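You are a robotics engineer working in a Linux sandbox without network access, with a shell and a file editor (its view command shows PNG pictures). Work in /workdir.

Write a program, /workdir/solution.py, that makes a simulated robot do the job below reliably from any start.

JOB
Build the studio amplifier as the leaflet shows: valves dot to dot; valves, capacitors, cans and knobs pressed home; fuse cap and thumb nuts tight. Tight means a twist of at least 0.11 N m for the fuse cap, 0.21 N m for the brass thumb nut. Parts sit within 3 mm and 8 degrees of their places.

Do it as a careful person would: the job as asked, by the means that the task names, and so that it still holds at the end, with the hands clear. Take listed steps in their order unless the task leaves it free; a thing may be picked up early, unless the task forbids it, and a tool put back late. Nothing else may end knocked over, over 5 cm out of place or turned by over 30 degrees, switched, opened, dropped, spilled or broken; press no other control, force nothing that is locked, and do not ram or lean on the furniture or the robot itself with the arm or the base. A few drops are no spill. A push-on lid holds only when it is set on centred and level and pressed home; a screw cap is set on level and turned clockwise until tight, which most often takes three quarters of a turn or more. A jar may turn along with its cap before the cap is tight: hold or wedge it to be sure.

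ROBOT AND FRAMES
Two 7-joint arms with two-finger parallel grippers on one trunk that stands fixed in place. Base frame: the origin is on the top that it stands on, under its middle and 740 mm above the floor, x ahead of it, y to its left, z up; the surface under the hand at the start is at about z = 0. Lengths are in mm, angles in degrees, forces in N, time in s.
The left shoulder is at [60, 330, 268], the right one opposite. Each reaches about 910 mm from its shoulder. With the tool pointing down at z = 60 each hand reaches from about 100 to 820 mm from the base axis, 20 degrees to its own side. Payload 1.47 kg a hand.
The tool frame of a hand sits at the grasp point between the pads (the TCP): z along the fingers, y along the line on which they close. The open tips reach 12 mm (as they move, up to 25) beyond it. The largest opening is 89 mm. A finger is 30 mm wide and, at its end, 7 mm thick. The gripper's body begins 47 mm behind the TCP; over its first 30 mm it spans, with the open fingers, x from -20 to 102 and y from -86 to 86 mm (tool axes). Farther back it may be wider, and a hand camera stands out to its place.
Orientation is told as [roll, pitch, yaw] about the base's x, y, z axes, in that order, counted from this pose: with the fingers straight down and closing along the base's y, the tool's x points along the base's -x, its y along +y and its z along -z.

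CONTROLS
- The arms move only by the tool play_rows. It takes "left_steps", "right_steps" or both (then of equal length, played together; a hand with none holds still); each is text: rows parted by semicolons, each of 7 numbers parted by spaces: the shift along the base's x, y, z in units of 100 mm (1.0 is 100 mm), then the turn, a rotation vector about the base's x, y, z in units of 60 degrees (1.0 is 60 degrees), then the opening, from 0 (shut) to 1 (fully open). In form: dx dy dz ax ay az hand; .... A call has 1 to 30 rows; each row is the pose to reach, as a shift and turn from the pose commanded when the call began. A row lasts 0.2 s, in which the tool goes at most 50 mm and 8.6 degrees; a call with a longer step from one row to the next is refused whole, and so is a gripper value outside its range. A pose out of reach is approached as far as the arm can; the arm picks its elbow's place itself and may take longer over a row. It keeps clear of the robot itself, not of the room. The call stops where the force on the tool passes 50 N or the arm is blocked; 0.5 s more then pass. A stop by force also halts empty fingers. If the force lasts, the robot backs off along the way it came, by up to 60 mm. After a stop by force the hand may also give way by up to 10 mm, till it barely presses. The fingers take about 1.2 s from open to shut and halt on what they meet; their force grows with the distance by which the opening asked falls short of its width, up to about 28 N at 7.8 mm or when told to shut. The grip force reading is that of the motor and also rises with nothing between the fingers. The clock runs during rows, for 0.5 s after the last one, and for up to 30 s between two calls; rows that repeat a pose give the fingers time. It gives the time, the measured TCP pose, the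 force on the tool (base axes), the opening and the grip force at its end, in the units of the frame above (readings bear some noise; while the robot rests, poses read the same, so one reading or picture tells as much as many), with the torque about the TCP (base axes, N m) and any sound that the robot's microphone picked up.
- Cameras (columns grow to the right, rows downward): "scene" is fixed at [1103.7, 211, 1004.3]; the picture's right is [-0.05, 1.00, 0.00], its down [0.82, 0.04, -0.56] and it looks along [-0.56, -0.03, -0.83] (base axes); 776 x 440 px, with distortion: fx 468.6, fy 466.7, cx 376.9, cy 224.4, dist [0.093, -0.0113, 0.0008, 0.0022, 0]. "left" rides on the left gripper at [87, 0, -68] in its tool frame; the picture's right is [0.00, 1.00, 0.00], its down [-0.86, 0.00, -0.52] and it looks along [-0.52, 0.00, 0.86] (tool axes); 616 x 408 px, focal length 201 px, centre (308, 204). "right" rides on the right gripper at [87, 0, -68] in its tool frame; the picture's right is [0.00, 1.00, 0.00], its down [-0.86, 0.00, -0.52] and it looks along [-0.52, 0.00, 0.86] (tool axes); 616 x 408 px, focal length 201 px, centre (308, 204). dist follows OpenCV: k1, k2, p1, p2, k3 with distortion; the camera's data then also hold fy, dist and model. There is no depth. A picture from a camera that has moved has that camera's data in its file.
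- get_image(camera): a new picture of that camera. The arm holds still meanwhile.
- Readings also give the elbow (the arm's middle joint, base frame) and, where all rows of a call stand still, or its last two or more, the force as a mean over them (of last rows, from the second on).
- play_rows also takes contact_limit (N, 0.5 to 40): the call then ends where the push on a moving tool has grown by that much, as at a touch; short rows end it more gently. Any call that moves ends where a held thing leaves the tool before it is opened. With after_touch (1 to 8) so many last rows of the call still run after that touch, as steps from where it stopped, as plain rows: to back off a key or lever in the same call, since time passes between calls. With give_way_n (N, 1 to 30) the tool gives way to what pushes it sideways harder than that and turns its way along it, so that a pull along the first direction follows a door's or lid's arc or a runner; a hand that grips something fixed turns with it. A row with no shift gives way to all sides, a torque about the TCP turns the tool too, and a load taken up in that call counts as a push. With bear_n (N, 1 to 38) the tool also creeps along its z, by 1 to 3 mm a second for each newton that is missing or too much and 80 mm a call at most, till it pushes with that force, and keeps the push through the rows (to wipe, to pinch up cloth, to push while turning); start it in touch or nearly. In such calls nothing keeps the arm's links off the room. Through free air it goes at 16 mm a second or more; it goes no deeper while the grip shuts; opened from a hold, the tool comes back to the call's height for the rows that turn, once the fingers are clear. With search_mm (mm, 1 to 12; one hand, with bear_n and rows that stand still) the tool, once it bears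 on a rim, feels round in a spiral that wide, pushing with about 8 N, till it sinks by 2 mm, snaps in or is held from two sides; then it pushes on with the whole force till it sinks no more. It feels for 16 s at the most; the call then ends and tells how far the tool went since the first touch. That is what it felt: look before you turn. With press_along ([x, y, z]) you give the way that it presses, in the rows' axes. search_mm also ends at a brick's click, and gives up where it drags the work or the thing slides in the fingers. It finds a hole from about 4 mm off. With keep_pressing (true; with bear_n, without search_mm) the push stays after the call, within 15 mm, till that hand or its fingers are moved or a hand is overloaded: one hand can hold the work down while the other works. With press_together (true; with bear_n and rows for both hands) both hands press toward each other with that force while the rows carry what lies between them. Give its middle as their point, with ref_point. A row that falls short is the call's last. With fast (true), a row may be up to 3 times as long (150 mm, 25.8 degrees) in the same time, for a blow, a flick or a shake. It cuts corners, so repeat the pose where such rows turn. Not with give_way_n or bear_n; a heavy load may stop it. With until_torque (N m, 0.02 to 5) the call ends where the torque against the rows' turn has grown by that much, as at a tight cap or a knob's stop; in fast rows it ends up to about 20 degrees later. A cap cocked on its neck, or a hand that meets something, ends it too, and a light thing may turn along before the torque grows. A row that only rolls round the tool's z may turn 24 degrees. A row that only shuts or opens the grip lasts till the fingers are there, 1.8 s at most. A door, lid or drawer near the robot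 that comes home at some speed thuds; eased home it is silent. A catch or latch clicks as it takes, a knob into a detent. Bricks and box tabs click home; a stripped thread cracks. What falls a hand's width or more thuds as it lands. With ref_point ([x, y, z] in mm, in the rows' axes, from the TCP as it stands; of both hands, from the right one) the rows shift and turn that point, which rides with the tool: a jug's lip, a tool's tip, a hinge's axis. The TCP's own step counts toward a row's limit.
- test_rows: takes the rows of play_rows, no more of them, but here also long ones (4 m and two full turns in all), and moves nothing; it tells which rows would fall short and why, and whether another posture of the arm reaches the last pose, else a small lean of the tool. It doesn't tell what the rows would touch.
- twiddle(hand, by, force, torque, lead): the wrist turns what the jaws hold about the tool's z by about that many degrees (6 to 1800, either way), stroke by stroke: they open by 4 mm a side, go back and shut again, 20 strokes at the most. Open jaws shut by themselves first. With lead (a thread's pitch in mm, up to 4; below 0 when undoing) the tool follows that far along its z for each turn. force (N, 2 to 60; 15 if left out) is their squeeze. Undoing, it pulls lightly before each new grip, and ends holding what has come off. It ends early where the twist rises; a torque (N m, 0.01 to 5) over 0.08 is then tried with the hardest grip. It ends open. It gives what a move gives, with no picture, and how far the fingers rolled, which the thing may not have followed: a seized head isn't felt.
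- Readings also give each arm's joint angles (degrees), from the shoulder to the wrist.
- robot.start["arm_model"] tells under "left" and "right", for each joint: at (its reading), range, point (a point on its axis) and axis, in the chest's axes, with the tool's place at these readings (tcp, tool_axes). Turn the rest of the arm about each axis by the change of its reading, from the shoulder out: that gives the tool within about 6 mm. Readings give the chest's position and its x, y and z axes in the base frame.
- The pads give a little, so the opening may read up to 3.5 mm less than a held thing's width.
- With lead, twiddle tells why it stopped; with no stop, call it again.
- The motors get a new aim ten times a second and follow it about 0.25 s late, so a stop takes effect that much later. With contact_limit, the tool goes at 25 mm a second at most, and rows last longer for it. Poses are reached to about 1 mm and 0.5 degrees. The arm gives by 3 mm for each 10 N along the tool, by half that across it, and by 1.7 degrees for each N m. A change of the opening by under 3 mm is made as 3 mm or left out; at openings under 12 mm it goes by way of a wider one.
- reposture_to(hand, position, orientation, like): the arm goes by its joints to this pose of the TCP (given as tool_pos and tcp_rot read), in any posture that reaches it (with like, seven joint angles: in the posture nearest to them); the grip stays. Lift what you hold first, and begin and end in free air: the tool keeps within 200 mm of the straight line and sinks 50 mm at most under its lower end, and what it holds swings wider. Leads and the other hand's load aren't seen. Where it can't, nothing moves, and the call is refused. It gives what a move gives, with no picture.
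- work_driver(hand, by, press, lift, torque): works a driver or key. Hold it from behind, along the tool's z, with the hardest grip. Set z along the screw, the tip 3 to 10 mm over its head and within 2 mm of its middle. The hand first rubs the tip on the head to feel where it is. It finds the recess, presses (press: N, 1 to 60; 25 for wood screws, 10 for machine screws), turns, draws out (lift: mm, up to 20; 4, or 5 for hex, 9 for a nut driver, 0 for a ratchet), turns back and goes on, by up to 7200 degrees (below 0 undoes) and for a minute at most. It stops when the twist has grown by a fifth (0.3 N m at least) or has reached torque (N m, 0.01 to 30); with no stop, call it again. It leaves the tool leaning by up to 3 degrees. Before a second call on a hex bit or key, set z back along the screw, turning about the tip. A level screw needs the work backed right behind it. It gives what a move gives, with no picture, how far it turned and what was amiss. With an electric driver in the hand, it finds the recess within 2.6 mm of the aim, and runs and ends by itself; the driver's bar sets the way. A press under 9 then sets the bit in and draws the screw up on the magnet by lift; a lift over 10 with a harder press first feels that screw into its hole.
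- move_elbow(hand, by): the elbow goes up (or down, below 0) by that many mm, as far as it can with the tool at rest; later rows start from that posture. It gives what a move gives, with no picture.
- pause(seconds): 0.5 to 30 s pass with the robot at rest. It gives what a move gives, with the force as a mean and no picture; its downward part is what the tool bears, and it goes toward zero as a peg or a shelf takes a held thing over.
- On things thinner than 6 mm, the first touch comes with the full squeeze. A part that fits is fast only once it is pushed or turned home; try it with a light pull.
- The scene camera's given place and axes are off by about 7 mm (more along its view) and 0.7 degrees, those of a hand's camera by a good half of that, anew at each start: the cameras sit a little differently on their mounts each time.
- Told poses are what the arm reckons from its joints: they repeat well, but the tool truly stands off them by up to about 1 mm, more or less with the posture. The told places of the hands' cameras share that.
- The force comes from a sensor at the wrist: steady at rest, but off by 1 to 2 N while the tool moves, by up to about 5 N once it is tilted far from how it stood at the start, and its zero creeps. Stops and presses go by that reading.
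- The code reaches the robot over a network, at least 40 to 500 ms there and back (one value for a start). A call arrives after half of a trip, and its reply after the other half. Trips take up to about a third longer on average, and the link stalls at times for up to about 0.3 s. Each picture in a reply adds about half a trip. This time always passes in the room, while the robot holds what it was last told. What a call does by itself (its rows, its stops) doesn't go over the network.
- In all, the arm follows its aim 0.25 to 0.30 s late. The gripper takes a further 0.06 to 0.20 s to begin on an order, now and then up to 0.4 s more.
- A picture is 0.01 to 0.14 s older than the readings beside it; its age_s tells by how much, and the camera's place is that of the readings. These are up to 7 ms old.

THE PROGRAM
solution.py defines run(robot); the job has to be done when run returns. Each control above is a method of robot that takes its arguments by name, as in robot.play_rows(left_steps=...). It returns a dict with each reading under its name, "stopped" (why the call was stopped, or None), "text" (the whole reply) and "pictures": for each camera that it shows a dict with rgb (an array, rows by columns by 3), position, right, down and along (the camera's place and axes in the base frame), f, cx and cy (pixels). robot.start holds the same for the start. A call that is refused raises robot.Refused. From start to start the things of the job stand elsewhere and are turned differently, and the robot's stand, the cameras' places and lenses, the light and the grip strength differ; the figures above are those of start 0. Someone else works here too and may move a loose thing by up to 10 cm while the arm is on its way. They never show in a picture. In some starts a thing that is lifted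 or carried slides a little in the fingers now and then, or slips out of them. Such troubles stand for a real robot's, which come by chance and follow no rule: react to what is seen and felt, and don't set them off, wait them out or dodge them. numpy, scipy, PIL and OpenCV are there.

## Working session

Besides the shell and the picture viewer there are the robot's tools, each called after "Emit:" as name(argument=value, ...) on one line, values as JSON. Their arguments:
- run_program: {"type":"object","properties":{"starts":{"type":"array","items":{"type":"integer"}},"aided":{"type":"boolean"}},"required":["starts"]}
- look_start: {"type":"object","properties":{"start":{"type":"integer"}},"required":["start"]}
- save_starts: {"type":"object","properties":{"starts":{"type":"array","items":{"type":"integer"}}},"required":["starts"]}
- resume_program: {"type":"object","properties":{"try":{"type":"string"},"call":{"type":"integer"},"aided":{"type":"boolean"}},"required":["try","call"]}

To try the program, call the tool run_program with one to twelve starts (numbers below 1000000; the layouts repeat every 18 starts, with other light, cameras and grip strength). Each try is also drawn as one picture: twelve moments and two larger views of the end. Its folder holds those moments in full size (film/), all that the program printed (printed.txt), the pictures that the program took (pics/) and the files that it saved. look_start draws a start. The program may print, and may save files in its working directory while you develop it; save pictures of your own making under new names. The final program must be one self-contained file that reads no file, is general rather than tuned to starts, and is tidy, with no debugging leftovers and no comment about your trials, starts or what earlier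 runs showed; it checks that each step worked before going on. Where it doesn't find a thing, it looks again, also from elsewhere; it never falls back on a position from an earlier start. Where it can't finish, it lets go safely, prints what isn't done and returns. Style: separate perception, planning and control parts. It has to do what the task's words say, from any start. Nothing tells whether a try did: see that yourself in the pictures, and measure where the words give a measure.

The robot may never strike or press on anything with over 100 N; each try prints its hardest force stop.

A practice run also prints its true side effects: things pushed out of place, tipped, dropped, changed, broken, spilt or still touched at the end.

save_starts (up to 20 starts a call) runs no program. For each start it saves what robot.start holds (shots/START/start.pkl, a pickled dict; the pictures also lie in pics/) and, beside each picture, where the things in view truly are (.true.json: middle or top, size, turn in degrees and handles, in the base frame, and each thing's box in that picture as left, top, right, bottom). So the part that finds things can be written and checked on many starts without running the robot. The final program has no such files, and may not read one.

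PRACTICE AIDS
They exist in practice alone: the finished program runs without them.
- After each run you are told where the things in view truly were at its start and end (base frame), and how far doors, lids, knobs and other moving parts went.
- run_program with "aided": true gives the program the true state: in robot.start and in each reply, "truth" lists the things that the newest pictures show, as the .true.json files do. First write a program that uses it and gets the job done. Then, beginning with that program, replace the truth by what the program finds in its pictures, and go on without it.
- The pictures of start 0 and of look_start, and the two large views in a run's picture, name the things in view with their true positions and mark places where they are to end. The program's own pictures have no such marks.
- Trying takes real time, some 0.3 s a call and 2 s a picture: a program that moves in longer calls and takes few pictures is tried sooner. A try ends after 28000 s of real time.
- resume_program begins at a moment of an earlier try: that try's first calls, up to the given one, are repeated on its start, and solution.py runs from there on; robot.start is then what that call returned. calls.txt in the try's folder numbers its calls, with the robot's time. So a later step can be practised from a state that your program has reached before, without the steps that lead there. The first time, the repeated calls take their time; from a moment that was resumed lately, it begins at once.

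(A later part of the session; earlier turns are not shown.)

```bash
cd /workdir; cat src/40_views.py
```

```text
# ======================================================================================================================
# Perception: pictures and outlines
# ======================================================================================================================

COLOURS = ["blue", "red", "brown", "dark", "dim", "brass", "metal", "wood", "detail"]


@dataclass
class Mount:
    """What has been learned about a camera: how it sits off its told place, and how it shows the white plate."""
    error: np.ndarray = field(default_factory=pose_of)
    white: np.ndarray = field(default_factory=lambda: np.ones(3))


class View:
    """A picture with the camera that took it and whatever of the hand stands in its way."""

    def __init__(self, picture, mount, blind=()):
        self.rgb, self.focal = picture["rgb"], picture["f"]
        self.centre = np.array([picture["cx"], picture["cy"]]) - 0.5
        if "dist" in picture:
            given = np.array([[self.focal, 0, self.centre[0]], [0, picture["fy"], self.centre[1]], [0, 0, 1]])
            wanted = np.array([[self.focal, 0, self.centre[0]], [0, self.focal, self.centre[1]], [0, 0, 1]])
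            self.rgb = cv2.undistort(self.rgb, given, np.array(picture["dist"], float), None, wanted)
        axes = Rotation.from_matrix(np.array([picture["right"], picture["down"], picture["along"]]).T).as_matrix()
        self.told, self.mount, self.blind = pose_of(picture["position"], axes), mount, list(blind)

    @property
    def pose(self):
        return self.told @ self.mount.error

    @property
    def eye(self):
        return self.pose[:3, 3]

    def project(self, points):
        """Pixels of the points; those behind the camera land outside the picture."""
        local = unplace(self.pose, points)
        return np.where(local[..., 2:] > 10, local[..., :2] / np.maximum(local[..., 2:], 10) * self.focal + self.centre, -99)

    def contains(self, pixels, border=2):
        height, width = self.rgb.shape[:2]
        return ((pixels >= border) & (pixels < np.array([width, height]) - 1 - border)).all(axis=-1)

    def sees(self, points, solids=()):
        unhidden = free_range([*self.blind, *solids], self.eye, points) > norm(points - self.eye) - 1.5
        return self.contains(self.project(points)) & unhidden

    def depths(self, solids, coarse):
        """The depth at which the solids begin, for a coarser picture."""
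        height, width = self.rgb.shape[:2]
        pixels = np.stack(np.meshgrid(np.arange(0, width + coarse, coarse), np.arange(0, height + coarse, coarse)), axis=-1)
        rays = np.dstack([(pixels - self.centre) / self.focal, np.ones(pixels.shape[:2])])
        depths = free_range([*self.blind, *solids], self.eye, place(self.pose, rays)) / norm(rays)
        return np.minimum(depths, 5000).astype(np.float32)

    def read(self, image, pixels):
        """An image of the picture's size, read between its pixels."""
        flat = np.asarray(pixels, np.float32).reshape(-1, 2)
        rows = np.resize(flat, (len(flat) // 1024 + 1, 1024, 2))
        values = cv2.remap(image, rows, None, cv2.INTER_LINEAR, borderMode=cv2.BORDER_REPLICATE)
        return values.reshape(-1, *image.shape[2:])[:len(flat)].reshape(pixels.shape[:-1] + image.shape[2:])

    def at(self, image, points):
        return self.read(image, self.project(points))

    @cached_property
    def tones(self):
        """Brightness and two colour differences, scaled so that a step looks alike in light and in shade."""
        r, g, b = np.moveaxis(np.log(cv2.GaussianBlur(self.rgb.astype(np.float32), (0, 0), 0.6) + 40), -1, 0)
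        return np.dstack([(r + g + b) / 3, 0.7 * (r - g), 0.45 * (r + g - 2 * b)])

    @cached_property
    def colours(self):
        """For each kind of surface, how much (0 to 1) every pixel looks like it."""
        r, g, b = np.moveaxis(cv2.GaussianBlur((self.rgb / self.mount.white).astype(np.float32), (0, 0), 0.7) + 0.02, -1, 0)
        light, redness, blueness = np.maximum(r, np.maximum(g, b)), np.log(r / g), np.log(b / g)
        contrast = norm(self.tones - cv2.medianBlur(self.tones, 5)) + norm(self.tones - cv2.blur(self.tones, (9, 9)))
        maps = {"blue": ramp(blueness - redness, 0.25, 0.5),
                "red": ramp(redness, 0.45, 0.7) * ramp(blueness, -0.45, -0.25),
                "brown": ramp(redness, 0.22, 0.38) * ramp(blueness, -0.15, -0.3) * ramp(light, 0.6, 0.45),
                "dark": ramp(light, 0.45, 0.16) * ramp(abs(redness), 0.55, 0.35),
                "dim": ramp(light, 0.6, 0.38),
                "brass": np.maximum(ramp(blueness, -0.45, -0.65) * ramp(light, 0.28, 0.4), ramp(g, 1.05, 1.15)),
                "metal": ramp(blueness, -0.2, -0.1) * ramp(light, 0.35, 0.5),
                "wood": ramp(redness, 0.06, 0.13) * ramp(abs(blueness + 0.33), 0.25, 0.17) * ramp(light, 0.42, 0.55),
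                "detail": ramp(cv2.blur(contrast, (3, 3)), 0.03, 0.1)}
        return (255 * np.dstack([maps[name] for name in COLOURS])).astype(np.uint8)


class EdgeProbe:
    """Short scans across a body's expected edges in several views, and how they move when the body or camera does."""
    STEP = 0.5

    def __init__(self, edges_for, pose, views, solids, reach):
        self.offsets = np.arange(-reach, reach + 0.01, self.STEP)
        scans = [self.scan(edges_for(unplace(pose, view.eye)), pose, view, solids) for view in views]
        self.strength, self.body, self.camera = (np.concatenate(column) for column in zip(*scans))
        self.view_index = np.concatenate([np.full(len(scan[0]), i) for i, scan in enumerate(scans)])

    def scan(self, edges, pose, view, solids):
        points = place(pose, edges.points)
        seen = np.flatnonzero(view.sees(points, solids))
        seen = seen[np.unique(view.project(points[seen]) // 2 @ (1, 1000), return_index=True)[1]]
        points, camera = points[seen], view.pose
        across = unit(np.cross(edges.tangents[seen] @ pose[:3, :3].T, points - view.eye))
        polarity = np.sign(np.sum(across * (edges.brighter[seen] @ pose[:3, :3].T), axis=1))
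        local, local_across = unplace(camera, points), across @ camera[:3, :3]
        gain = (view.focal / local[:, 2] / norm(local_across[:, :2]))[:, None]
        steps = np.r_[self.offsets[:2] - 2 * self.STEP, self.offsets, self.offsets[-2:] + 2 * self.STEP]
        normal = unit(local_across[:, None, :2])
        pixels = view.project(points)[:, None] + steps[:, None] * normal
        one, other = (view.read(view.tones, pixels + side * normal[..., ::-1] * (1, -1)) for side in (-0.8, 0.8))
        rise = (one[:, 4:] + other[:, 4:] - one[:, :-4] - other[:, :-4]) / 2
        strength = np.maximum(norm(rise) - 0.8 * norm(one - other)[:, 2:-2], 0)
        strength *= ramp(rise[..., 0] * polarity[:, None], -0.03, 0)
        return (strength, gain * np.hstack([across, np.cross(points - pose[:3, 3], across)]),
                -gain * np.hstack([local_across, np.cross(local, local_across)]))

    @cached_property
    def peaks(self):
        """Offsets and weights (0 to 1) of the edges that each scan crosses."""
        before, here, after = self.strength[:, :-2], self.strength[:, 1:-1], self.strength[:, 2:]
        is_peak = (here > before) & (here >= after)
        shift = 0.5 * (before - after) / np.minimum(before - 2 * here + after, -1e-6)
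        weight = is_peak * here ** 2 / (here ** 2 + 0.09 ** 2)
        order = np.argsort(-weight, axis=1)[:, :5]
        offsets = self.offsets[1:-1] + self.STEP * np.clip(shift, -1, 1)
        return np.take_along_axis(offsets, order, 1), np.take_along_axis(weight, order, 1)

    def match(self, moved, width):
        """Where each scan finds its edge near the expected offset, and how well (0 to 1)."""
        offsets, weight = self.peaks
        weight = weight * np.exp(-0.5 * ((offsets - moved[:, None]) / width) ** 2)
        return np.sum(weight * offsets, axis=1) / (weight.sum(axis=1) + 1e-9), weight.max(axis=1)

    def search(self, motion):
        """The step whose motion brings most scans onto an edge, found by narrowing rounds of trials."""
        offsets, weight = self.peaks
        table = (weight[:, None] * np.exp(-0.5 * ((offsets[:, None] - self.offsets[:, None]) / 1.2) ** 2)).max(axis=2)
        chance, size = np.random.default_rng(0), motion.shape[1]
        best = np.zeros((1, size))
        for spread, count in ((1.2, 100 * size), (0.45, 8 * size), (0.2, 8 * size)):
            trials = np.vstack([best, (best + spread * chance.normal(size=(count, *best.shape))).reshape(-1, size)])
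            column = np.rint((trials @ motion.T - self.offsets[0]) / self.STEP).astype(int)
            hits = table[np.arange(len(table)), np.clip(column, 0, table.shape[1] - 1)]
            best = trials[np.argsort(0.004 * np.sum(trials ** 2, axis=1) - hits.mean(axis=1))[:6]]
        return best[0]


def freedom(shifts=(), turns=(), pivot=(0, 0, 0)):
    """The ways in which a fit may move a body, each as large as the doubt about it: shifts (mm), and turns (degrees)
    about a pivot that is given from the body's origin."""
    turns = [np.r_[np.cross(pivot, v), v] for v in np.radians(turns)]
    return np.array([np.r_[v, 0, 0, 0] for v in shifts] + turns).reshape(-1, 6).T


def nudged(pose, twist):
    return pose_of(pose[:3, 3] + twist[:3], Rotation.from_rotvec(twist[3:]).as_matrix() @ pose[:3, :3])


@dataclass
class Fit:
    pose: np.ndarray
    support: float           # the share of the expected edges that the pictures show
    count: int               # how many points on them could be seen


def fit_outline(edges_for, pose, views, solids, body_freedom, reaches=(8, 4, 3), mount_freedom=freedom()):
    """Moves a body (and, if allowed, the mount of the views' camera) until its edges lie on those of the pictures."""
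    split = body_freedom.shape[1]
    total = np.zeros(split + mount_freedom.shape[1])
    quality = np.zeros(0)
    for reach in reaches:
        probe = EdgeProbe(edges_for, pose, views, solids, reach)
        motion = np.hstack([probe.body @ body_freedom, probe.camera @ mount_freedom])
        if len(motion) < 8:
            return Fit(pose, 0.0, len(motion))
        step = probe.search(motion) if reach > 4 else np.zeros_like(total)
        for width in np.geomspace(min(reach / 3, 1.6), 0.7, 8):
            found, quality = probe.match(motion @ step, width)
            weighted = motion.T * quality / (2 * width ** 2)
            step = np.linalg.solve(weighted @ motion + np.eye(len(step)), weighted @ found - total)
        total += step
        pose = nudged(pose, body_freedom @ step[:split])
        if len(step) > split:
            views[0].mount.error = views[0].mount.error @ nudged(pose_of(), mount_freedom @ step[split:])
    return Fit(pose, float(quality.mean()), len(quality))


# ======================================================================================================================
# Perception: the chassis
# ======================================================================================================================

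def spot_chassis(views):
    """A rough pose of the chassis from the pattern of its rings, or None."""
    cell, (x0, x1, y0, y1) = 2.5, (-100, 1000, -650, 750)
    plane = np.stack(np.meshgrid(np.arange(x0, x1, cell), np.arange(y0, y1, cell), [PLATE], indexing="ij"), -1)[:, :, 0]
    radius = np.hypot(*np.mgrid[-11:12, -11:12]) * cell
    ring = cv2.GaussianBlur(1 - ((radius > RING_RADII[0]) & (radius < RING_RADII[1])).astype(np.float32), (0, 0), 0.8)
    best_score, best_pose = 0.33, None
    for view in views:
        pixels = view.project(plane)
        flat = view.read(view.rgb.min(axis=2).astype(np.float32), pixels)
        flat[:, ::2] += 4                               # keeps blank regions from matching anything
        likeness = np.pad(cv2.matchTemplate(flat, ring, cv2.TM_CCOEFF_NORMED), 11) * view.contains(pixels)
        likeness = ndimage.maximum_filter(np.maximum(likeness, 0), 3)
        peaks = np.argwhere((likeness > 0.3) & (likeness == ndimage.maximum_filter(likeness, 9)))
        peaks = peaks[np.argsort(-likeness[tuple(peaks.T)])[:400]]
        rings = np.array([(x, y, 0) for x, y in OPEN_RINGS + DRIVER_SOCKETS], float)
        for yaw, anchor in product(range(0, 360, 2), rings[2:5]):
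            cells = peaks[:, None] + np.rint(((rings - anchor) @ turn(Z, yaw).T)[:, :2] / cell).astype(int)
            scores = likeness[tuple(np.moveaxis(np.clip(cells, 0, np.array(likeness.shape) - 1), -1, 0))].mean(axis=1)
            if len(scores) and scores.max() > best_score:
                middle = plane[tuple(peaks[scores.argmax()])] * (1, 1, 0) - turn(Z, yaw) @ anchor
                best_score, best_pose = scores.max(), pose_of(middle, turn(Z, yaw))
    return best_pose


def fit_chassis(pose, views, solids, doubt, calibrate=False):
    """The chassis' pose from the print on its plate; with views from all round, also the camera's mount."""
    solids = [*solids, *(solid.placed(pose) for solid in CHASSIS_SOLIDS[1:])]
    body = freedom([doubt * X, doubt * Y], [doubt / 3 * Z])
    mount = freedom(3 * np.eye(3), 0.5 * np.eye(3)) if calibrate else freedom()
    reaches = (14, 8, 4, 3) if doubt > 5 else (6, 3)
    return fit_outline(CHASSIS_EDGES.facing, pose, views, solids, body, reaches, mount)


def white_of(chassis, views):
    """The colour that a camera gives to white, judged by the cream of the bare plate."""
    spots = place(chassis, [(x, y, PLATE) for x in range(-40, 130, 10) for y in (-38, 34)])
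    solids = [solid.placed(chassis) for solid in CHASSIS_SOLIDS[1:]]
    colours = np.concatenate([view.at(view.rgb, spots[view.sees(spots, solids)]) for view in views])
    return np.median(colours, axis=0) / (1.05, 1.0, 0.9)


# ======================================================================================================================
# Perception: the trays
# ======================================================================================================================

def spot_trays(views, solids):
    """Poses of the two wooden trays, by their half sizes; a tray that does not show is left out."""
    cell = 5.0
    plane = np.stack(np.meshgrid(np.arange(-100, 1100, cell), np.arange(-650, 800, cell), [TRAY_TOP], indexing="ij"), -1)[:, :, 0]
    votes, seen = np.zeros(plane.shape[:2]), np.zeros(plane.shape[:2])
    for view in views:
        weight = view.sees(plane, solids) / norm(plane - view.eye) ** 2
        votes, seen = votes + weight * view.at(view.colours, plane)[..., COLOURS.index("wood")] / 255, seen + weight
    wood = np.where(seen > 0, np.clip(votes / (seen + 1e-12) * 3 - 1, -1, 1), 0).astype(np.float32)
    around = np.stack([*np.mgrid[-45:46, -45:46] * cell, np.zeros((91, 91))], axis=-1)
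    found = []
    for half in (VALVE_TRAY, SMALL_TRAY):
        for yaw in range(0, 180, 3):
            beyond = (np.abs(around @ turn(Z, yaw))[..., :2] - half).max(axis=-1)
            inner, outer = (beyond < 0) & (beyond > -20), (beyond > 0) & (beyond < 20)
            pattern = inner / inner.sum() + (beyond < 0) / (beyond < 0).sum() - outer / outer.sum()
            scores = cv2.filter2D(wood, -1, pattern.astype(np.float32), borderType=cv2.BORDER_CONSTANT) / 3
            best = np.unravel_index(scores.argmax(), scores.shape)
            found.append((scores[best], half, pose_of(plane[best] * (1, 1, 0), turn(Z, yaw))))
    trays = {}
    for score, half, pose in sorted(found, key=lambda entry: -entry[0]):
        if score > 0.4 and half not in trays and all(norm(pose[:3, 3] - other[:3, 3]) > 180 for other in trays.values()):
            trays[half] = fit_tray(half, pose, views, solids, 5).pose
    return trays


def fit_tray(half, pose, views, solids, doubt):
    rim = Edges.rectangle(*half, TRAY_TOP, faces=((0, 1), (1, 0)))
    return fit_outline(rim.facing, pose, views, solids, freedom([doubt * X, doubt * Y], [doubt / 3 * Z]))
```

```bash
cd /workdir; cat src/50_finding.py
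```

```text
# ======================================================================================================================
# Perception: loose parts
# ======================================================================================================================

@dataclass(eq=False)
class Part:
    kind: Kind
    pose: np.ndarray
    score: float = 1.0

    @property
    def axis(self):
        return self.pose[:3, 2]

    @property
    def middle(self):
        return place(self.pose, self.kind.height / 2 * Z)

    @property
    def upright(self):
        return angle_between(self.axis, Z) < 6

    @property
    def solids(self):
        return [solid.placed(self.pose) for solid in self.kind.solids]

    def overlaps(self, solids):
        """Whether it would have to lie inside these solids."""
        kind = self.kind
        radius = min(kind.radius, (kind.height - kind.sunk) / 2, 14)
        core = np.linspace(kind.sunk + radius, kind.height - radius, 6)[:, None] * Z
        return clearance(solids, place(self.pose, core)).min() < radius - 5


class ColourVolume:
    """For every cell of a block of space, how far the views that see it agree on each colour."""
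    CELL = 4.0

    def __init__(self, views, solids, centre, half_span):
        self.origin = np.array([centre[0] - half_span, centre[1] - half_span, 1.0])
        self.shape = np.array([2 * half_span // self.CELL, 2 * half_span // self.CELL, 40], int)
        cells = (self.origin + self.CELL * np.indices(self.shape).reshape(3, -1).T).astype(np.float32)
        votes, total = np.zeros((len(cells), len(COLOURS)), np.float32), np.full(len(cells), 0.6, np.float32)
        for view in views:
            pose = view.pose.astype(np.float32)
            local = (cells - pose[:3, 3]) @ pose[:3, :3]
            pixels = local[:, :2] * (view.focal / np.maximum(local[:, 2:], 1)) + view.centre.astype(np.float32)
            seen = np.flatnonzero(view.contains(pixels) & (local[:, 2] > 60))
            seen = seen[view.read(ndimage.minimum_filter(view.depths(solids, 4), 2), pixels[seen] / 4) > local[seen, 2] - 3]
            aslant = ramp(norm(cells[seen, :2] - pose[:2, 3]) / pose[2, 3], -0.1, 0.45)
            weight = aslant * np.minimum(1.1, 1.4 * view.focal / local[seen, 2]) ** 2
            votes[seen] += view.read(view.colours, pixels[seen]) * weight[:, None]
            total[seen] += weight
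        self.agreement = votes / (255 * total[:, None])

    def read(self, points, colour):
        cells = np.clip(np.rint((points - self.origin) / self.CELL).astype(int), 0, self.shape - 1)
        return self.agreement[np.ravel_multi_index(np.moveaxis(cells, -1, 0), self.shape), COLOURS.index(colour)]

    def likeness(self, kind, feet, axes):
        """How well a kind's colours show, for parts at these places."""
        shown = [self.read(feet + axes @ point, colour) for point, colour in kind.cues]
        around = [self.read(feet + axes @ point, kind.cues[0][1]) for point in kind.surround]
        return np.exp(np.log(np.array(shown) + 0.1).mean(axis=0)) - 0.1 - 0.4 * np.mean(around, axis=0)

    def guesses(self, kind, ways, count, ground):
        """The likeliest distinct poses of a kind that rests in one of these ways."""
        point, colour = kind.cues[0]
        plan = self.origin * (1, 1, 0) + self.CELL * np.indices([*self.shape[:2], 1]).reshape(3, -1).T
        level, found = ground(plan), []
        for axes, height in ways:
            cues = plan + (level + height + (axes @ point)[2])[:, None] * Z
            feet = cues[(level + height >= 0) & (self.read(cues, colour) > 0.15)] - axes @ point
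            scores = self.likeness(kind, feet, axes)
            best = np.argsort(-scores)[:3000 // len(ways) + 30]
            found += [Part(kind, pose_of(feet[i], axes), scores[i]) for i in best if scores[i] > 0.12]
        found.sort(key=lambda part: -part.score)
        ends = np.array([[part.pose[:3, 3], place(part.pose, kind.cues[-1][0])] for part in found])
        chosen, free = [], np.ones(len(found), bool)
        while free.any() and len(chosen) < count:
            best = int(np.argmax(free))
            chosen.append(found[best])
            free &= norm(ends - ends[best]).max(axis=1) > min(16, 1.5 * kind.radius)
        return chosen


def resting_ways(kind):
    """The axes and the height of the foot, in groups: a part stands (perhaps in a hole), lies or leans."""
    if kind is GUARD:
        return [[(turn(Z, yaw), 0) for yaw in range(0, 180, 4)]]
    groups = [[(np.eye(3), -sunk) for sunk in {0, kind.sunk}],
              [(turn(Z, yaw) @ turn(Y, 90), kind.radius) for yaw in range(0, 360, 10)]]
    if kind.height > 75:
        groups.append([(turn(Z, yaw) @ turn(Y, tilt), height)
                       for yaw in range(0, 360, 12) for tilt in (22, 34, 48, 66) for height in (3, 10)])
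    return groups


def plausibility(axis):
    """Parts mostly stand or lie, and seldom lean."""
    return 1.0 if axis[2] > 0.9999 else 0.9 if abs(axis[2]) < 0.15 else 0.8


def fit_part(part, views, solids, doubt):
    """The part where its outline fits the views best, scored by how much of that outline shows."""
    kind, pose = part.kind, part.pose
    if part.axis[2] > 0.9999:
        ways = freedom([doubt * X, doubt * Y], [doubt / 2 * Z] if kind is GUARD else [])
    elif abs(part.axis[2]) < 0.15:
        across = np.cross(Z, part.axis)
        ways = freedom([2 * doubt * part.axis, doubt * across, 0.7 * Z], [1.5 * doubt * Z, 1.5 * across],
                       part.middle - pose[:3, 3])
    else:
        ways = freedom(doubt * np.eye(3), 1.5 * doubt * pose[:3, :2].T, part.middle - pose[:3, 3])
    fit = fit_outline(kind.outline, pose, views, solids, ways, (8, 4, 3) if doubt > 2 else (5, 3))
    return Part(kind, fit.pose, fit.support * fit.count / (fit.count + 10))


def variants(part):
    """Poses that are easily mistaken for that of a lying or leaning part."""
    cue = place(part.pose, part.kind.cues[0][0])
    if abs(part.axis[2]) < 0.15:
        poses = [swung(part.pose, turn(Z, yaw), cue) for yaw in (0, 180)]
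        poses = [shifted(pose, shift * part.axis) for pose in poses for shift in (-24, -6, 6, 24)]
    else:
        poses = [swung(part.pose, turn(axis, 10), cue) for axis in spokes(np.arange(0, 360, 60))]
    return [Part(part.kind, pose) for pose in poses]


def find_parts(wanted, views, solids, centre, half_span, ground):
    """The parts that show within a square of the bench, as many of each kind as are wanted at the most."""
    volume = ColourVolume(views, solids, centre, half_span)

    def judge(guess):
        near = sorted(views, key=lambda view: norm(view.eye - guess.middle) + 1e4 * ~view.sees(guess.middle, solids))
        part = fit_part(guess, near[:5], solids, 3)
        likeness = volume.likeness(part.kind, part.pose[:3, 3], part.pose[:3, :3])
        part.detail = (part.score, likeness, guess.score)
        part.score *= np.sqrt(max(likeness, 0)) * plausibility(part.axis) * (not part.overlaps(solids))
        return part

    candidates = []
    for kind in dict.fromkeys(wanted):
        for rank, ways in enumerate(resting_ways(kind)):
            count = (60 if kind is FUSE else 3 * wanted.count(kind) + 3) // (2 if rank else 1)
            parts = sorted(map(judge, volume.guesses(kind, ways, count, ground)), key=lambda part: -part.score)
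            if rank and kind.height > 75:
                parts += [judge(guess) for part in parts[:2] if part.score > 0.08 for guess in variants(part)]
            candidates += parts
    found, wanted = [], list(wanted)
    for part in sorted(candidates, key=lambda part: -part.score):
        if part.kind in wanted and part.score > 0.1 and not part.overlaps([s for other in found for s in other.solids]):
            wanted.remove(part.kind)
            found.append(part)
    find_parts.candidates = candidates; find_parts.volume = volume
    return found


# ======================================================================================================================
# Perception: which way round a part is
# ======================================================================================================================

def mark_contrast(part, views, solids, spot, around, normal):
    """For each turn of the part about its axis, how much brighter a spot on it shows than its surroundings."""
    angles = np.arange(0, 360, 1.0)
    turns = Rotation.from_euler("z", angles[:, None], degrees=True).as_matrix().transpose(0, 2, 1)
    points, normals = place(part.pose, np.vstack([spot, around]) @ turns), normal @ turns @ part.pose[:3, :3].T
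    total, weights = np.zeros(360), np.full(360, 0.15)
    for view in views:
        sight = view.eye - points[:, 0]
        weight = ramp(np.sum(unit(sight) * normals, axis=1), 0.12, 0.6) * np.minimum(1, 170 / norm(sight)) ** 2
        weight *= view.sees(points[:, 0], solids)
        inside, outside = np.split(view.at(view.tones, points)[..., 0], [len(spot)], axis=1)
        total += weight * (inside.mean(axis=1) - outside.mean(axis=1))
        weights += weight
    return total / weights


def peak_of(values):
    """The middle (degrees) and the height of the highest hump of values that run once round."""
    best = int(np.argmax(values))
    offsets = np.arange(-12, 13)
    weights = np.maximum(values[(best + offsets) % 360] - 0.6 * values[best], 1e-9)
    return best + weights @ offsets / weights.sum(), values[best]


def read_dot(part, views, solids):
    """The valve with its frame turned so that its white dot lies toward -y, or None if no dot shows."""
    radius = part.kind.solids[1].half[0]

    def patch(sizes):
        flat = np.concatenate([size * spokes(np.arange(0, 360, 30)) for size in sizes])
        return radius * spokes(np.degrees(flat[:, 0] / radius) - 90) + (DOT_HEIGHT + flat[:, 1:2]) * Z

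    angle, contrast = peak_of(mark_contrast(part, views, solids, patch([1.2, 2.8]), patch([6, 7]), -Y))
    part.detail = contrast
    return Part(part.kind, part.pose @ pose_of(axes=turn(Z, angle)), part.score) if contrast > 0.12 else None


def read_pointer(part, views, solids):
    """The knob with its frame turned so that its pointer lies toward +y, or None if no pointer shows."""
    line = np.array([(0, y, 17.9) for y in np.arange(3.5, 8.1, 0.75)])
    angle, contrast = peak_of(-mark_contrast(part, views, solids, line, np.vstack([line + 1.8 * X, line - 1.8 * X]), Z))
    part.detail = contrast
    return Part(part.kind, part.pose @ pose_of(axes=turn(Z, angle)), part.score) if contrast > 0.03 else None
```

```bash
cd /workdir; cat src/60_planning.py src/70_control.py
```

```text
# ======================================================================================================================
# Planning: reach and paths
# ======================================================================================================================

class Linkage:
    """An arm's joints, worked out for many postures at once."""

    def __init__(self, model, chest):
        self.zero, self.range = np.array(model["at"]), np.array(model["range"])
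        self.points, self.axes = np.array(model["point"]) + chest, unit(model["axis"])
        self.tool = pose_of(np.array(model["tcp"]) + chest, Rotation.from_matrix(np.array(model["tool_axes"]).T).as_matrix())

    def forward(self, joints):
        """Tool poses, and a point on each joint's axis with its direction."""
        chain, points, axes = np.tile(np.eye(4), (len(joints), 1, 1)), [], []
        for point, axis, angles in zip(self.points, self.axes, (joints - self.zero).T):
            points.append(chain[:, :3, :3] @ point + chain[:, :3, 3])
            axes.append(chain[:, :3, :3] @ axis)
            link = np.tile(np.eye(4), (len(joints), 1, 1))
            link[:, :3, :3] = Rotation.from_rotvec(np.radians(angles)[:, None] * axis).as_matrix()
            link[:, :3, 3] = point - link[:, :3, :3] @ point
            chain = chain @ link
        return chain @ self.tool, np.stack(points, axis=1), np.stack(axes, axis=1)

    def solve(self, joints, goals, rounds, elbow_up=False):
        """Postures near the given ones that reach the goals, and by how much (mm) they miss."""
        limits = self.range + (4, -4)
        limits[3] = (36, 177)                           # keeps the elbow from folding or stretching all the way
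        for done in range(rounds + 1):
            tools, points, axes = self.forward(joints)
            twist = Rotation.from_matrix(goals[:, :3, :3] @ tools[:, :3, :3].transpose(0, 2, 1)).as_rotvec()
            error = np.hstack([(goals[:, :3, 3] - tools[:, :3, 3]) / 300, twist])
            if done == rounds or (not elbow_up and np.abs(error).max() < 1e-3):
                break
            slope = np.concatenate([np.cross(axes, tools[:, None, :3, 3] - points) / 300, axes], axis=2)
            if elbow_up:
                slope[:, 2] = 0
            gram = slope.transpose(0, 2, 1) @ slope + 2e-3 * np.eye(6)
            step = (slope @ np.linalg.solve(gram, error[..., None]))[..., 0]
            joints = joints + np.degrees(step) / np.maximum(1, np.abs(step).max(axis=1) / 0.5)[:, None]
            if elbow_up:
                joints[:, 6] = wrap(joints[:, 6])
                limits[6] = (-180, 180)
            joints = np.clip(joints, *limits.T)
        return joints, 300 * norm(error)

    def posture_for(self, goals):
        """The posture with the elbow up for each goal, and whether it reaches the goal with room to spare."""
        goals = np.asarray(goals)
        wrist = goals[:, :3, 3] - 200 * goals[:, :3, 2] - self.points[0]
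        joints = np.tile([0.0, -10, 0, 80, 0, 80, 0], (len(goals), 1))
        joints[:, 0] = bearing(wrist.T)
        local = self.forward(joints)[0][:, :3, :3].transpose(0, 2, 1) @ goals[:, :3, :3]
        joints[:, 6] = np.degrees(np.arctan2(local[:, 1, 0] - local[:, 0, 1], local[:, 0, 0] + local[:, 1, 1]))
        joints, miss = self.solve(joints, goals, 14, elbow_up=True)
        return joints, (miss < 1) & (np.abs(joints[:, 6]) < 165) & (np.abs(joints[:, 4]) < 150) & (joints[:, 5] > 15)

    def forearm_clearance(self, joints, solids):
        points = self.forward(joints)[1]
        along = np.linspace(0, 1, 7)[:, None]
        return clearance(solids, points[:, None, 3] * (1 - along) + points[:, None, 5] * along, 100).min(axis=1) - 55


@lru_cache(maxsize=None)
def hand_skin(opening):
    """Points on the fingers and on the rest of the hand, in the tool's frame."""
    fingers = finger_solids(opening)
    return (np.concatenate([solid.skin(7) for solid in fingers[:6]]),
            np.concatenate([solid.skin(11 if solid.half[2] < 30 else 18) for solid in fingers[6:] + HAND_SOLIDS]))


def hand_clearance(tools, opening, solids, load=()):
    """For each tool pose, the room round the hand and round what it holds (solids in the tool's frame)."""
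    tools = np.asarray(tools)
    fingers, body = hand_skin(round(opening))
    points = np.concatenate([body, fingers, *(solid.skin(9) for solid in load)])
    room = clearance(solids, points @ tools[:, :3, :3].transpose(0, 2, 1) + tools[:, None, :3, 3], 30)
    room[:, :len(body)] -= 3
    return room.min(axis=1)


def glide(start, goal, stride, swing, long_way=False):
    """Evenly spaced poses from after the start to the goal, turning about the vertical by the short or long way."""
    yaw = wrap(heading_of(goal) - heading_of(start))
    if long_way:
        yaw -= np.copysign(360, yaw)
    rest = rotation_vector(start[:3, :3].T @ turn(Z, -yaw) @ goal[:3, :3])
    shift = goal[:3, 3] - start[:3, 3]
    count = max(1, int(np.ceil(max(norm(shift) / stride, np.hypot(yaw, norm(rest)) / swing))))
    return [pose_of(start[:3, 3] + share * shift,
                    turn(Z, share * yaw) @ start[:3, :3] @ Rotation.from_rotvec(share * rest, degrees=True).as_matrix())
            for share in np.arange(1, count + 1) / count]


def lifted(linkage, tool, height):
    """The pose raised to a height, and drawn toward the shoulder if it is out of reach there."""
    top = shifted(tool, max(0, height - tool[2, 3]) * Z)
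    inward = unit((linkage.points[0] - top[:3, 3]) * (1, 1, 0))
    options = [shifted(top, distance * inward) for distance in (0, 20, 45, 80, 120)]
    return options[int(np.argmax(linkage.posture_for(options)[1]))]


def plan_path(linkage, joints, start, goal, opening, solids, load, lowest=0.0):
    """Legs of poses from start to goal that keep clear of the solids and that the arm can follow, or None."""
    needed = min(14, hand_clearance([start, goal], opening, solids, load).min() - 1.5)
    higher = max(start[2, 3], goal[2, 3], lowest)
    routes = [[goal]] if lowest <= min(start[2, 3], goal[2, 3]) else []
    routes += [[lifted(linkage, start, height), lifted(linkage, goal, height), goal]
               for height in (higher, higher + 50, higher + 110, higher + 190)]
    for corners, long_way in product(routes, (False, True)):
        legs, here = [], start
        for corner in corners:
            if not np.allclose(corner, here):
                turning = abs(wrap(heading_of(corner) - heading_of(here))) > 1
                legs.append(glide(here, corner, 22, 9, long_way and turning))
            here = corner
        poses = [pose for leg in legs for pose in leg]
        if not poses:
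            return []
        postures = follow(linkage, joints, poses)
        if (postures is not None and linkage.forearm_clearance(postures, STAND[:3]).min() > 5
                and hand_clearance(poses, opening, solids, load).min() >= needed):
            return legs
    return None


def follow(linkage, joints, poses):
    """The postures that the arm takes along these poses, or None if it falls short."""
    postures = [np.array([joints], float)]
    for pose in poses:
        posture, miss = linkage.solve(postures[-1], pose[None], 4)
        if miss[0] > 8:
            return None
        postures.append(posture)
    return np.concatenate(postures[1:])


def camera_on(target, distance, heading, elevation, lean=None):
    """The tool pose whose camera looks at the target along this heading, down by this elevation."""
    sight = turn(Z, heading) @ turn(Y, elevation) @ X
    axes = tool_axes(heading, 90 - elevation - CAMERA_TILT if lean is None else lean)
    return pose_of(target - distance * sight - axes @ CAMERA_IN_TOOL, axes)


def first_free(linkage, tools, opening, solids, room=15):
    """The first of these tool poses that the arm can take with this much room, or None."""
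    tools = np.asarray(tools)
    joints, reachable = linkage.posture_for(tools)
    reachable &= linkage.forearm_clearance(joints, STAND[:3]) > 15
    for tool in tools[reachable]:
        if hand_clearance([tool], opening, solids)[0] >= room:
            return tool
    return None


# ======================================================================================================================
# Control
# ======================================================================================================================

class Setback(Exception):
    """A step did not go as planned; looking again and retrying may mend it."""


class Hand:
    """One arm with its gripper and camera. Rows are reckoned from the pose that was last measured."""

    def __init__(self, robot, side):
        self.robot, self.side = robot, side
        self.linkage = Linkage(robot.start["arm_model"][side], np.array(robot.start["chest position"]))
        self.mount = Mount()
        self.reading = robot.start
        self.order = min(1.0, self.opening / FULL_OPENING)

    def value(self, name):
        return np.array(self.reading[f"{self.side}_{name}"], float)

    @property
    def pose(self):
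        axes = Rotation.from_euler("xyz", self.value("tcp_rot"), degrees=True).as_matrix() @ FINGERS_DOWN
        return pose_of(self.value("tool_pos"), axes)

    @property
    def opening(self):
        return float(self.value("width"))

    def call(self, control, **arguments):
        reply = getattr(self.robot, control)(**arguments)
        self.reading = {**self.reading, **reply}
        return reply

    def play(self, poses, opening=None, **options):
        """Plays the poses as rows, in as many calls as it takes; returns the last reply."""
        if opening is not None:
            self.order = float(np.clip(opening / FULL_OPENING, 0, 1))
        origin, poses = self.pose, list(poses)
        while True:
            rows = []
            for pose in poses[:30]:
                twist = rotation_vector(pose[:3, :3] @ origin[:3, :3].T)
                if norm(twist) > 152:
                    break
                rows.append([*(pose[:3, 3] - origin[:3, 3]) / 100, *twist / 60, self.order])
            text = ";".join(" ".join(f"{number:.5f}" for number in row) for row in rows)
            reply = self.call("play_rows", **{f"{self.side}_steps": text}, **options)
            origin, poses = poses[len(rows) - 1], poses[len(rows):]
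            if reply["stopped"] or not poses:
                return reply

    def line(self, goal, stride=40, **options):
        return self.play(glide(self.pose, goal, stride, 8), **options)

    def off(self, goal):
        """How far the tool is from a pose, counting a degree as a mm."""
        return max(norm(goal[:3, 3] - self.pose[:3, 3]), norm(rotation_vector(goal[:3, :3] @ self.pose[:3, :3].T)))

    def settle(self, goal, within=0.35):
        for _ in range(2):
            if self.off(goal) > within:
                self.line(goal)

    def grip(self, opening):
        return self.play([self.pose], opening)

    def sweep(self, legs, opening=None):
        """Runs quickly through the legs of a planned path, resting at its corners."""
        rows = [pose for leg in legs for pose in [*leg[1:-1:2], leg[-1], leg[-1]]]
        return self.play(rows, opening, fast=True) if rows else None

    def reposture(self, goal, joints):
        orientation = Rotation.from_matrix(goal[:3, :3] @ FINGERS_DOWN).as_euler("xyz", degrees=True)
        try:
            return self.call("reposture_to", hand=self.side, position=goal[:3, 3].tolist(),
                             orientation=orientation.tolist(), like=joints.tolist())
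        except self.robot.Refused:
            raise Setback("the arm finds no way to change its posture") from None

    def travel(self, goal, solids, load=(), opening=None, lowest=0.0):
        """Goes round or over the solids to a pose in free air."""
        width = max(self.opening, opening or 0)

        def path_to(pose):
            return plan_path(self.linkage, self.value("joint angles"), self.pose, pose, width, solids, load, lowest)

        legs = path_to(goal)
        if legs is None or abs(self.value("joint angles")[2]) > 35:
            lift = path_to(lifted(self.linkage, self.pose, 370))
            if lift is not None:
                self.sweep(lift, opening)
                above = lifted(self.linkage, goal, 370)
                self.reposture(above, self.linkage.posture_for([above])[0][0])
                legs = path_to(goal)
        if legs is None:
            raise Setback("there is no clear way for the hand")
        reply = self.sweep(legs, opening)
        if reply and reply["stopped"] or self.off(goal) > 12:
            raise Setback("the hand did not get through")

    def view(self, picture=None):
        picture = picture or self.call("get_image", camera=self.side)["pictures"][self.side]
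        blind = [solid.placed(self.pose) for solid in finger_solids(self.opening) + HAND_SOLIDS[:2]]
        return View(picture, self.mount, blind)
```

```bash
cd /workdir; cat devhook.py exp.py dv.py mk.sh; cat det.py
```

```text
# ---- development only
import pickle, time, builtins, traceback, os
np.set_printoptions(precision=1, suppress=True, linewidth=200)
LOG = open("log.txt", "w", buffering=1)
T0 = time.process_time()
def log(*a): builtins.print(*a, file=LOG)
def desc(T): return np.r_[T[:3, 3], bearing(T[:3, 0]), angle_between(T[:3, 2], Z)]
TAG = ["start"]; COUNT = [0]; TRUTH = [None]; CALLS = [0]
_call, _view = Hand.call, Hand.view
def call(self, control, **kw):
    rep = _call(self, control, **kw); CALLS[0] += 1
    if control == "get_image":
        TRUTH[0] = rep.get("truth"); return rep
    s = self.side; opts = {k: v for k, v in kw.items() if not k.endswith("_steps") and k not in ("hand", "position", "orientation", "like")}
    n = kw.get(s + "_steps", "").count(";") + 1
    P = self.pose
    extra = [x for x in rep["text"].split("\n") if not x.startswith(("left_", "right_", "time_s", "chest")) and "joints allow" not in x and "stops so far" not in x]
    log(f"  #{CALLS[0]} t{rep['time_s']:.0f} c{time.process_time()-T0:.0f} {s[0]} {control[:4]}{n} {opts or ''} p{P[:3,3]} h{heading_of(P):.1f} l{angle_between(P[:3,2],-Z):.1f} F{self.value('contact_force')} T{np.round(self.value('wrist_torque'),2).tolist()} w{self.opening:.1f}" + (f" q{self.value('joint angles').round().astype(int)}" if kw.get('fast') or control[:4]=='repo' else '') + (f" {extra}" if extra else ""))
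    return rep
def view(self, picture=None):
    picture = picture or self.call("get_image", camera=self.side)["pictures"][self.side]
    v = _view(self, picture); COUNT[0] += 1
    p = dict(picture); p.update(tool=(self.pose[:3, 3], self.pose[:3, :3]), width=self.opening, truth=TRUTH[0], side=self.side, error=self.mount.error.copy(), white=self.mount.white.copy())
    name = f"p{COUNT[0]:03d}_{self.side[0]}_{TAG[0]}.pkl"; pickle.dump(p, open(name, "wb")); v.name = name; log("  pic", name)
    return v
Hand.call, Hand.view = call, view

PARK={'left':pose_of((300,620,400),tool_axes(-40)),'right':pose_of((330,-480,380),tool_axes(60))}
def look(h,target,dist,headings,elevs,solids,lean=None,lowest=0):
    c=[camera_on(np.array(target,float),dist,a,e,None if lean is None else lean) for e in elevs for a in headings]
    T=first_free(h.linkage,c,88.8,solids)
    if T is None: log('no view',target);return None
    try: h.travel(T,solids,lowest=lowest)
    except Setback as e: log('SETBACK',e);return None
    return h.view()
def run(robot):
    H={s:Hand(robot,s) for s in('left','right')}
    pickle.dump(robot.start,open('start.pkl','wb'))
    V=[h.view(robot.start['pictures'][s]) for s,h in H.items()]
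    sc=View(robot.start['pictures']['scene'],Mount())
    C=spot_chassis(V+[sc]);log('chassis',desc(C))
    high=[BENCH,*STAND,Solid.box((-200,-900,0),(1200,900,195))]
    H['left'].travel(PARK['left'],high,lowest=400)
    rng=np.random.default_rng(int(abs(robot.start['left_tool_pos'][0])*10+robot.start['pictures']['scene']['position'][0]))
    truth=robot.start['truth']
    for s in('right','left'):
        h=H[s];az=bearing(C[:3,3]-SHOULDERS[s]);cal=[];TAG[0]='cal'
        for k,(a,u) in enumerate(zip((40,110,180,250,320),(0,50,0,-50,0))):
            v=look(h,place(C,(u,0,50)),(300,340,280,340,300)[k],[az+a+d for d in(0,15,-15,30,-30)],[66,74],high,lean=0)
            if v:cal.append(v)
        F=fit_chassis(C,cal,[],10,True);C=F.pose;h.mount.white=white_of(C,cal)
        log('cal',s,desc(C),F.support,F.count,h.mount.error[:3,3],h.mount.white)
        sc.mount.white=white_of(C,[sc])
        fixed=[BENCH,*STAND,*(q.placed(C) for q in CHASSIS_SOLIDS)]
        trays=spot_trays(cal+[sc],fixed[1:]);log('trays',{k:desc(v) for k,v in trays.items()})
        half=VALVE_TRAY if s=='right' else SMALL_TRAY
        T=trays.get(half,pose_of((210,-117,0) if s=='right' else (680,330,0),turn(Z,45)))
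        TAG[0]='survey'
        for a,b in((1,1),(1,-1),(-1,-1),(-1,1),(0,0)):
            t=place(T,(a*110,b*140,20));hd=bearing(T[:3,3]-t) if a else bearing(t-SHOULDERS[s])+90
            look(h,t,310,[hd+d for d in(0,30,-30,60,-60,90,-90,120,-120,150,-150,180)],[78,68,58,48],high)
        things=[t for t in truth if 'chassis' not in t['name']]
        sol=fixed+[Solid.box((-half[0],-half[1],0),(*half,20)).placed(T)]+[Solid.cylinder(*t['centre'][:2],0,t['foot_top_z'][1],max(t['size'][:2])/2 if t['tilt']<5 and 'guard' not in t['name'] else 50) for t in things]
        seen=set()
        for t in things:
            if (t['centre'][0]<520)!=(s=='right'):continue
            if s=='left' and t['name'] in seen and rng.random()<0.7: continue
            seen.add(t['name']);TAG[0]=t['name'].replace(' ','')
            hd=t['yaw']+90+rng.uniform(-40,40)
            c=np.array(t['centre'],float)
            look(h,c,rng.uniform(150,190),[hd+d for d in(0,30,-30,60,-60,90,-90,120,-120,150,-150,180)],[rng.uniform(35,60),55,65,75],sol,lowest=170)
            hd=heading_of(h.pose)+90*rng.choice([-1,1])
            top=t['foot_top_z'][1]
            c=[pose_of((*(c[:2]+rng.normal(0,1.5,2)),top+45),tool_axes(hd+d,l)) for l in (0,-15,15,-25) for d in(0,30,-30,60,-60,90,-90,120,-120,150,-150,180)]
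            G=first_free(h.linkage,c,60,sol,10)
            if G is not None:
                try: h.travel(G,sol,opening=60,lowest=150);h.view();h.grip(88.8)
                except Setback as e: log('SETBACK',e)
        try: h.travel(lifted(h.linkage,h.pose,300),sol);h.travel(PARK[s],high,lowest=400)
        except Setback as e: log('SETBACK',e)
from amp import *
import pickle,glob,time,json,sys
from cam import hcat,vcat,save,grid
np.set_printoptions(precision=2,suppress=True,linewidth=170)
def oldview(f,mount):
    p=pickle.load(open(f,'rb'));T=pose_of(*p['tool'])
    v=View(p,mount,[s.placed(T) for s in finger_solids(p['width'])+HAND_SOLIDS[:2]]);v.p=p;return v
def desc(T): return np.r_[T[:3,3],bearing(T[:3,0]),angle_between(T[:3,2],Z)]
def load(d,pat='*'):
    "all views of a run folder, with the last calibration of each camera"
    M={'left':Mount(),'right':Mount()};V=[]
    for f in sorted(glob.glob(f'{d}/p[0-9]*_{pat}.pkl')):
        p=pickle.load(open(f,'rb'));m=M[p['side']];m.error=p['error'];m.white=p['white']/((1.05,1,.9) if '/008_' in '/'+d else 1)
        T=pose_of(*p['tool']);v=View(p,m,[s.placed(T) for s in finger_solids(p['width'])+HAND_SOLIDS[:2]]);v.p=p;v.name=f.split('/')[-1][:-4];v.tool=T;v.side=p['side'];V.append(v)
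    return V
def truth_of(v): return v.p['truth'] or []
def crop(v,P,half_mm,size=220):
    c=v.project(np.array(P,float));d=unplace(v.pose,P)[2];h=half_mm*v.focal/d;s=size/(2*h)
    M=np.array([[s,0,size/2-s*c[0]],[0,s,size/2-s*c[1]]])
    return cv2.warpAffine(v.rgb,M,(size,size),flags=cv2.INTER_CUBIC),M
def dots(im,M,px,col=(0,255,0)):
    for p in px@M[:,:2].T+M[:,2]:
        x,y=int(round(p[0])),int(round(p[1]))
        if 0<=x<im.shape[1]-1 and 0<=y<im.shape[0]-1: im[y:y+2,x:x+2]=col
    return im
def target_of(v):
    "truth thing that a close-up was aimed at"
    tag=v.name.split('_')[2];c=[t for t in truth_of(v) if t['name'].replace(' ','')==tag]
    if not c: return None
    return min(c,key=lambda t:min(angle_between(np.array(t['centre'])-v.eye,v.pose[:3,2])*2,norm((np.array(t['centre'])-v.tool[:3,3])[:2])))
RUNS=sorted(glob.glob('/workdir/runs/008_*'))
KINDS={'can capacitor':CAPACITOR,'driver valve':DRIVER,'rectifier valve':RECTIFIER,'output valve':OUTPUT,'fluted knob':KNOB,'fuse cap':CAP,'shield can':CAN,'cartridge fuse':FUSE,'valve guard':GUARD,'nut':NUT}
def upright_pose(t): return pose_of((*t['centre'][:2],t['foot_top_z'][0]),turn(Z,t['yaw']))
def overlay(v,K,P,half=None,size=260,col=(0,255,0)):
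    im,M=crop(v,place(P,(0,0,K.height/2)),half or max(K.height*.55,K.solids[0].half[0]*1.1)+10,size)
    return dots(im,M,v.project(place(P,K.outline(unplace(P,v.eye)).points)),col)
def with_nuts(tr):
    t=[t for t in tr if t['name']=='fuse cap'][0];T=pose_of(t['centre'],turn(Z,t['yaw']))
    return tr+[dict(name='nut',centre=place(T,q),yaw=t['yaw'],tilt=0,foot_top_z=[20,36],size=[28,28,16]) for q in((-160,70,-5),(-80,70,-5))]
#!/bin/bash
cat /workdir/src/[0-9]*.py > /workdir/amp.py
from dv import *
def tray_solids(trays): return [Solid.box((-h[0],-h[1],0),(*h,20)).placed(P) for h,P in trays.items()]
for d in [RUNS[int(a)] for a in sys.argv[1:]] or RUNS:
    V=load(d);tr=with_nuts(pickle.load(open(d+'/start.pkl','rb'))['truth'])
    ch=[t for t in tr if 'chassis' in t['name']][0];C=pose_of((*ch['centre'][:2],0),turn(Z,ch['yaw']))
    cap=[t for t in tr if t['name']=='fuse cap'][0];R=turn(Z,cap['yaw']);ST=pose_of(np.array(cap['centre'])*(1,1,0)-R@(90,-110,0),R)
    for side,wanted in(('right',[CAPACITOR,DRIVER,OUTPUT]*2+[RECTIFIER]),('left',[KNOB]*3+[FUSE,CAP,GUARD]+[CAN,NUT]*2)):
        W=[v for v in V if v.side==side and('cal' in v.name or 'survey' in v.name)]
        sol=STAND+[s.placed(C) for s in CHASSIS_SOLIDS]
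        trays=spot_trays(W,sol) if side=='right' else {SMALL_TRAY:ST}
        cen=trays[VALVE_TRAY if side=='right' else SMALL_TRAY][:3,3]
        def ground(P):
            g=np.zeros(len(P))
            for s in tray_solids(trays): g[s.distance(P*(1,1,0)+(0,0,5))<0]=20
            g[sol[5].distance(P*(1,1,0)+(0,0,5))<0]=-100
            return g
        t0=time.time();F=find_parts(wanted,W,sol+tray_solids(trays),cen,300,ground);print('==',d[-2:],side,len(F),'of',len(wanted),f'{time.time()-t0:.1f}s')
        def err(p):
            e=[(norm(p.middle-t['centre']),abs(angle_between(p.axis,Z)-t['tilt'])) for t in tr if KINDS.get(t['name']) is p.kind]
            return min(e)
        o=[]
        for p in F:
            e=err(p);bad=e[0]>(7 if p.kind is NUT else 3) or e[1]>4
            o.append(f"{p.kind.name[:5]} {p.score:.2f}"+(f" BAD{np.round(e)}{p.middle.round()}{np.array(p.detail)}t{angle_between(p.axis,Z):.0f}" if bad else ''))
        print('  ',' | '.join(o))
        rest=sorted([p for p in find_parts.candidates if err(p)[0]>25],key=lambda p:-p.score)
        print('   false:',' | '.join(f"{p.kind.name[:5]} {p.score:.2f}{p.middle.round()}{np.array(p.detail)}t{angle_between(p.axis,Z):.0f}" for p in rest[:3]))
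        for t in tr:
            K=KINDS.get(t['name'])
            if K in wanted and not any(p.kind is K and norm(p.middle-t['centre'])<8 for p in F):
                P=upright_pose(t);vol=find_parts.volume;S=sol+tray_solids(trays)
                n=[v for v in W if v.sees(np.array(t['centre'],float),S)]
                print('   MISSED',K.name,t['centre'],t['tilt'],'views',[int(norm(v.eye-t['centre'])) for v in n],np.array([vol.read(place(P,q),c) for q,c in K.cues]),np.array([vol.read(place(P,q),K.cues[0][1]) for q in K.surround]),round(fit_part(Part(K,P),n,S,3).score,2) if n else None)
                print('     near:',' | '.join(f"{p.score:.2f}{p.middle.round()}{np.array(p.detail)}t{angle_between(p.axis,Z):.0f} {p.overlaps(S)}" for p in find_parts.candidates if p.kind is K and norm(p.middle-t['centre'])<25))
        print('   margin',min(p.score for p in F).round(2),max([p.score for p in rest if not p.overlaps([s for q in F if err(q)[0]<8 for s in q.solids]+sol)]+[0]))
        if 'DBG' in __import__('os').environ and side=='right':
            for p in find_parts.candidates:
                if p.kind is DRIVER: print(round(p.score,2),p.middle,p.axis,np.array(p.detail))
            p=[p for p in F if p.kind is DRIVER][-1];save(hcat([overlay(v,DRIVER,p.pose,80,size=220) for v in W if v.sees(p.middle)]))
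```

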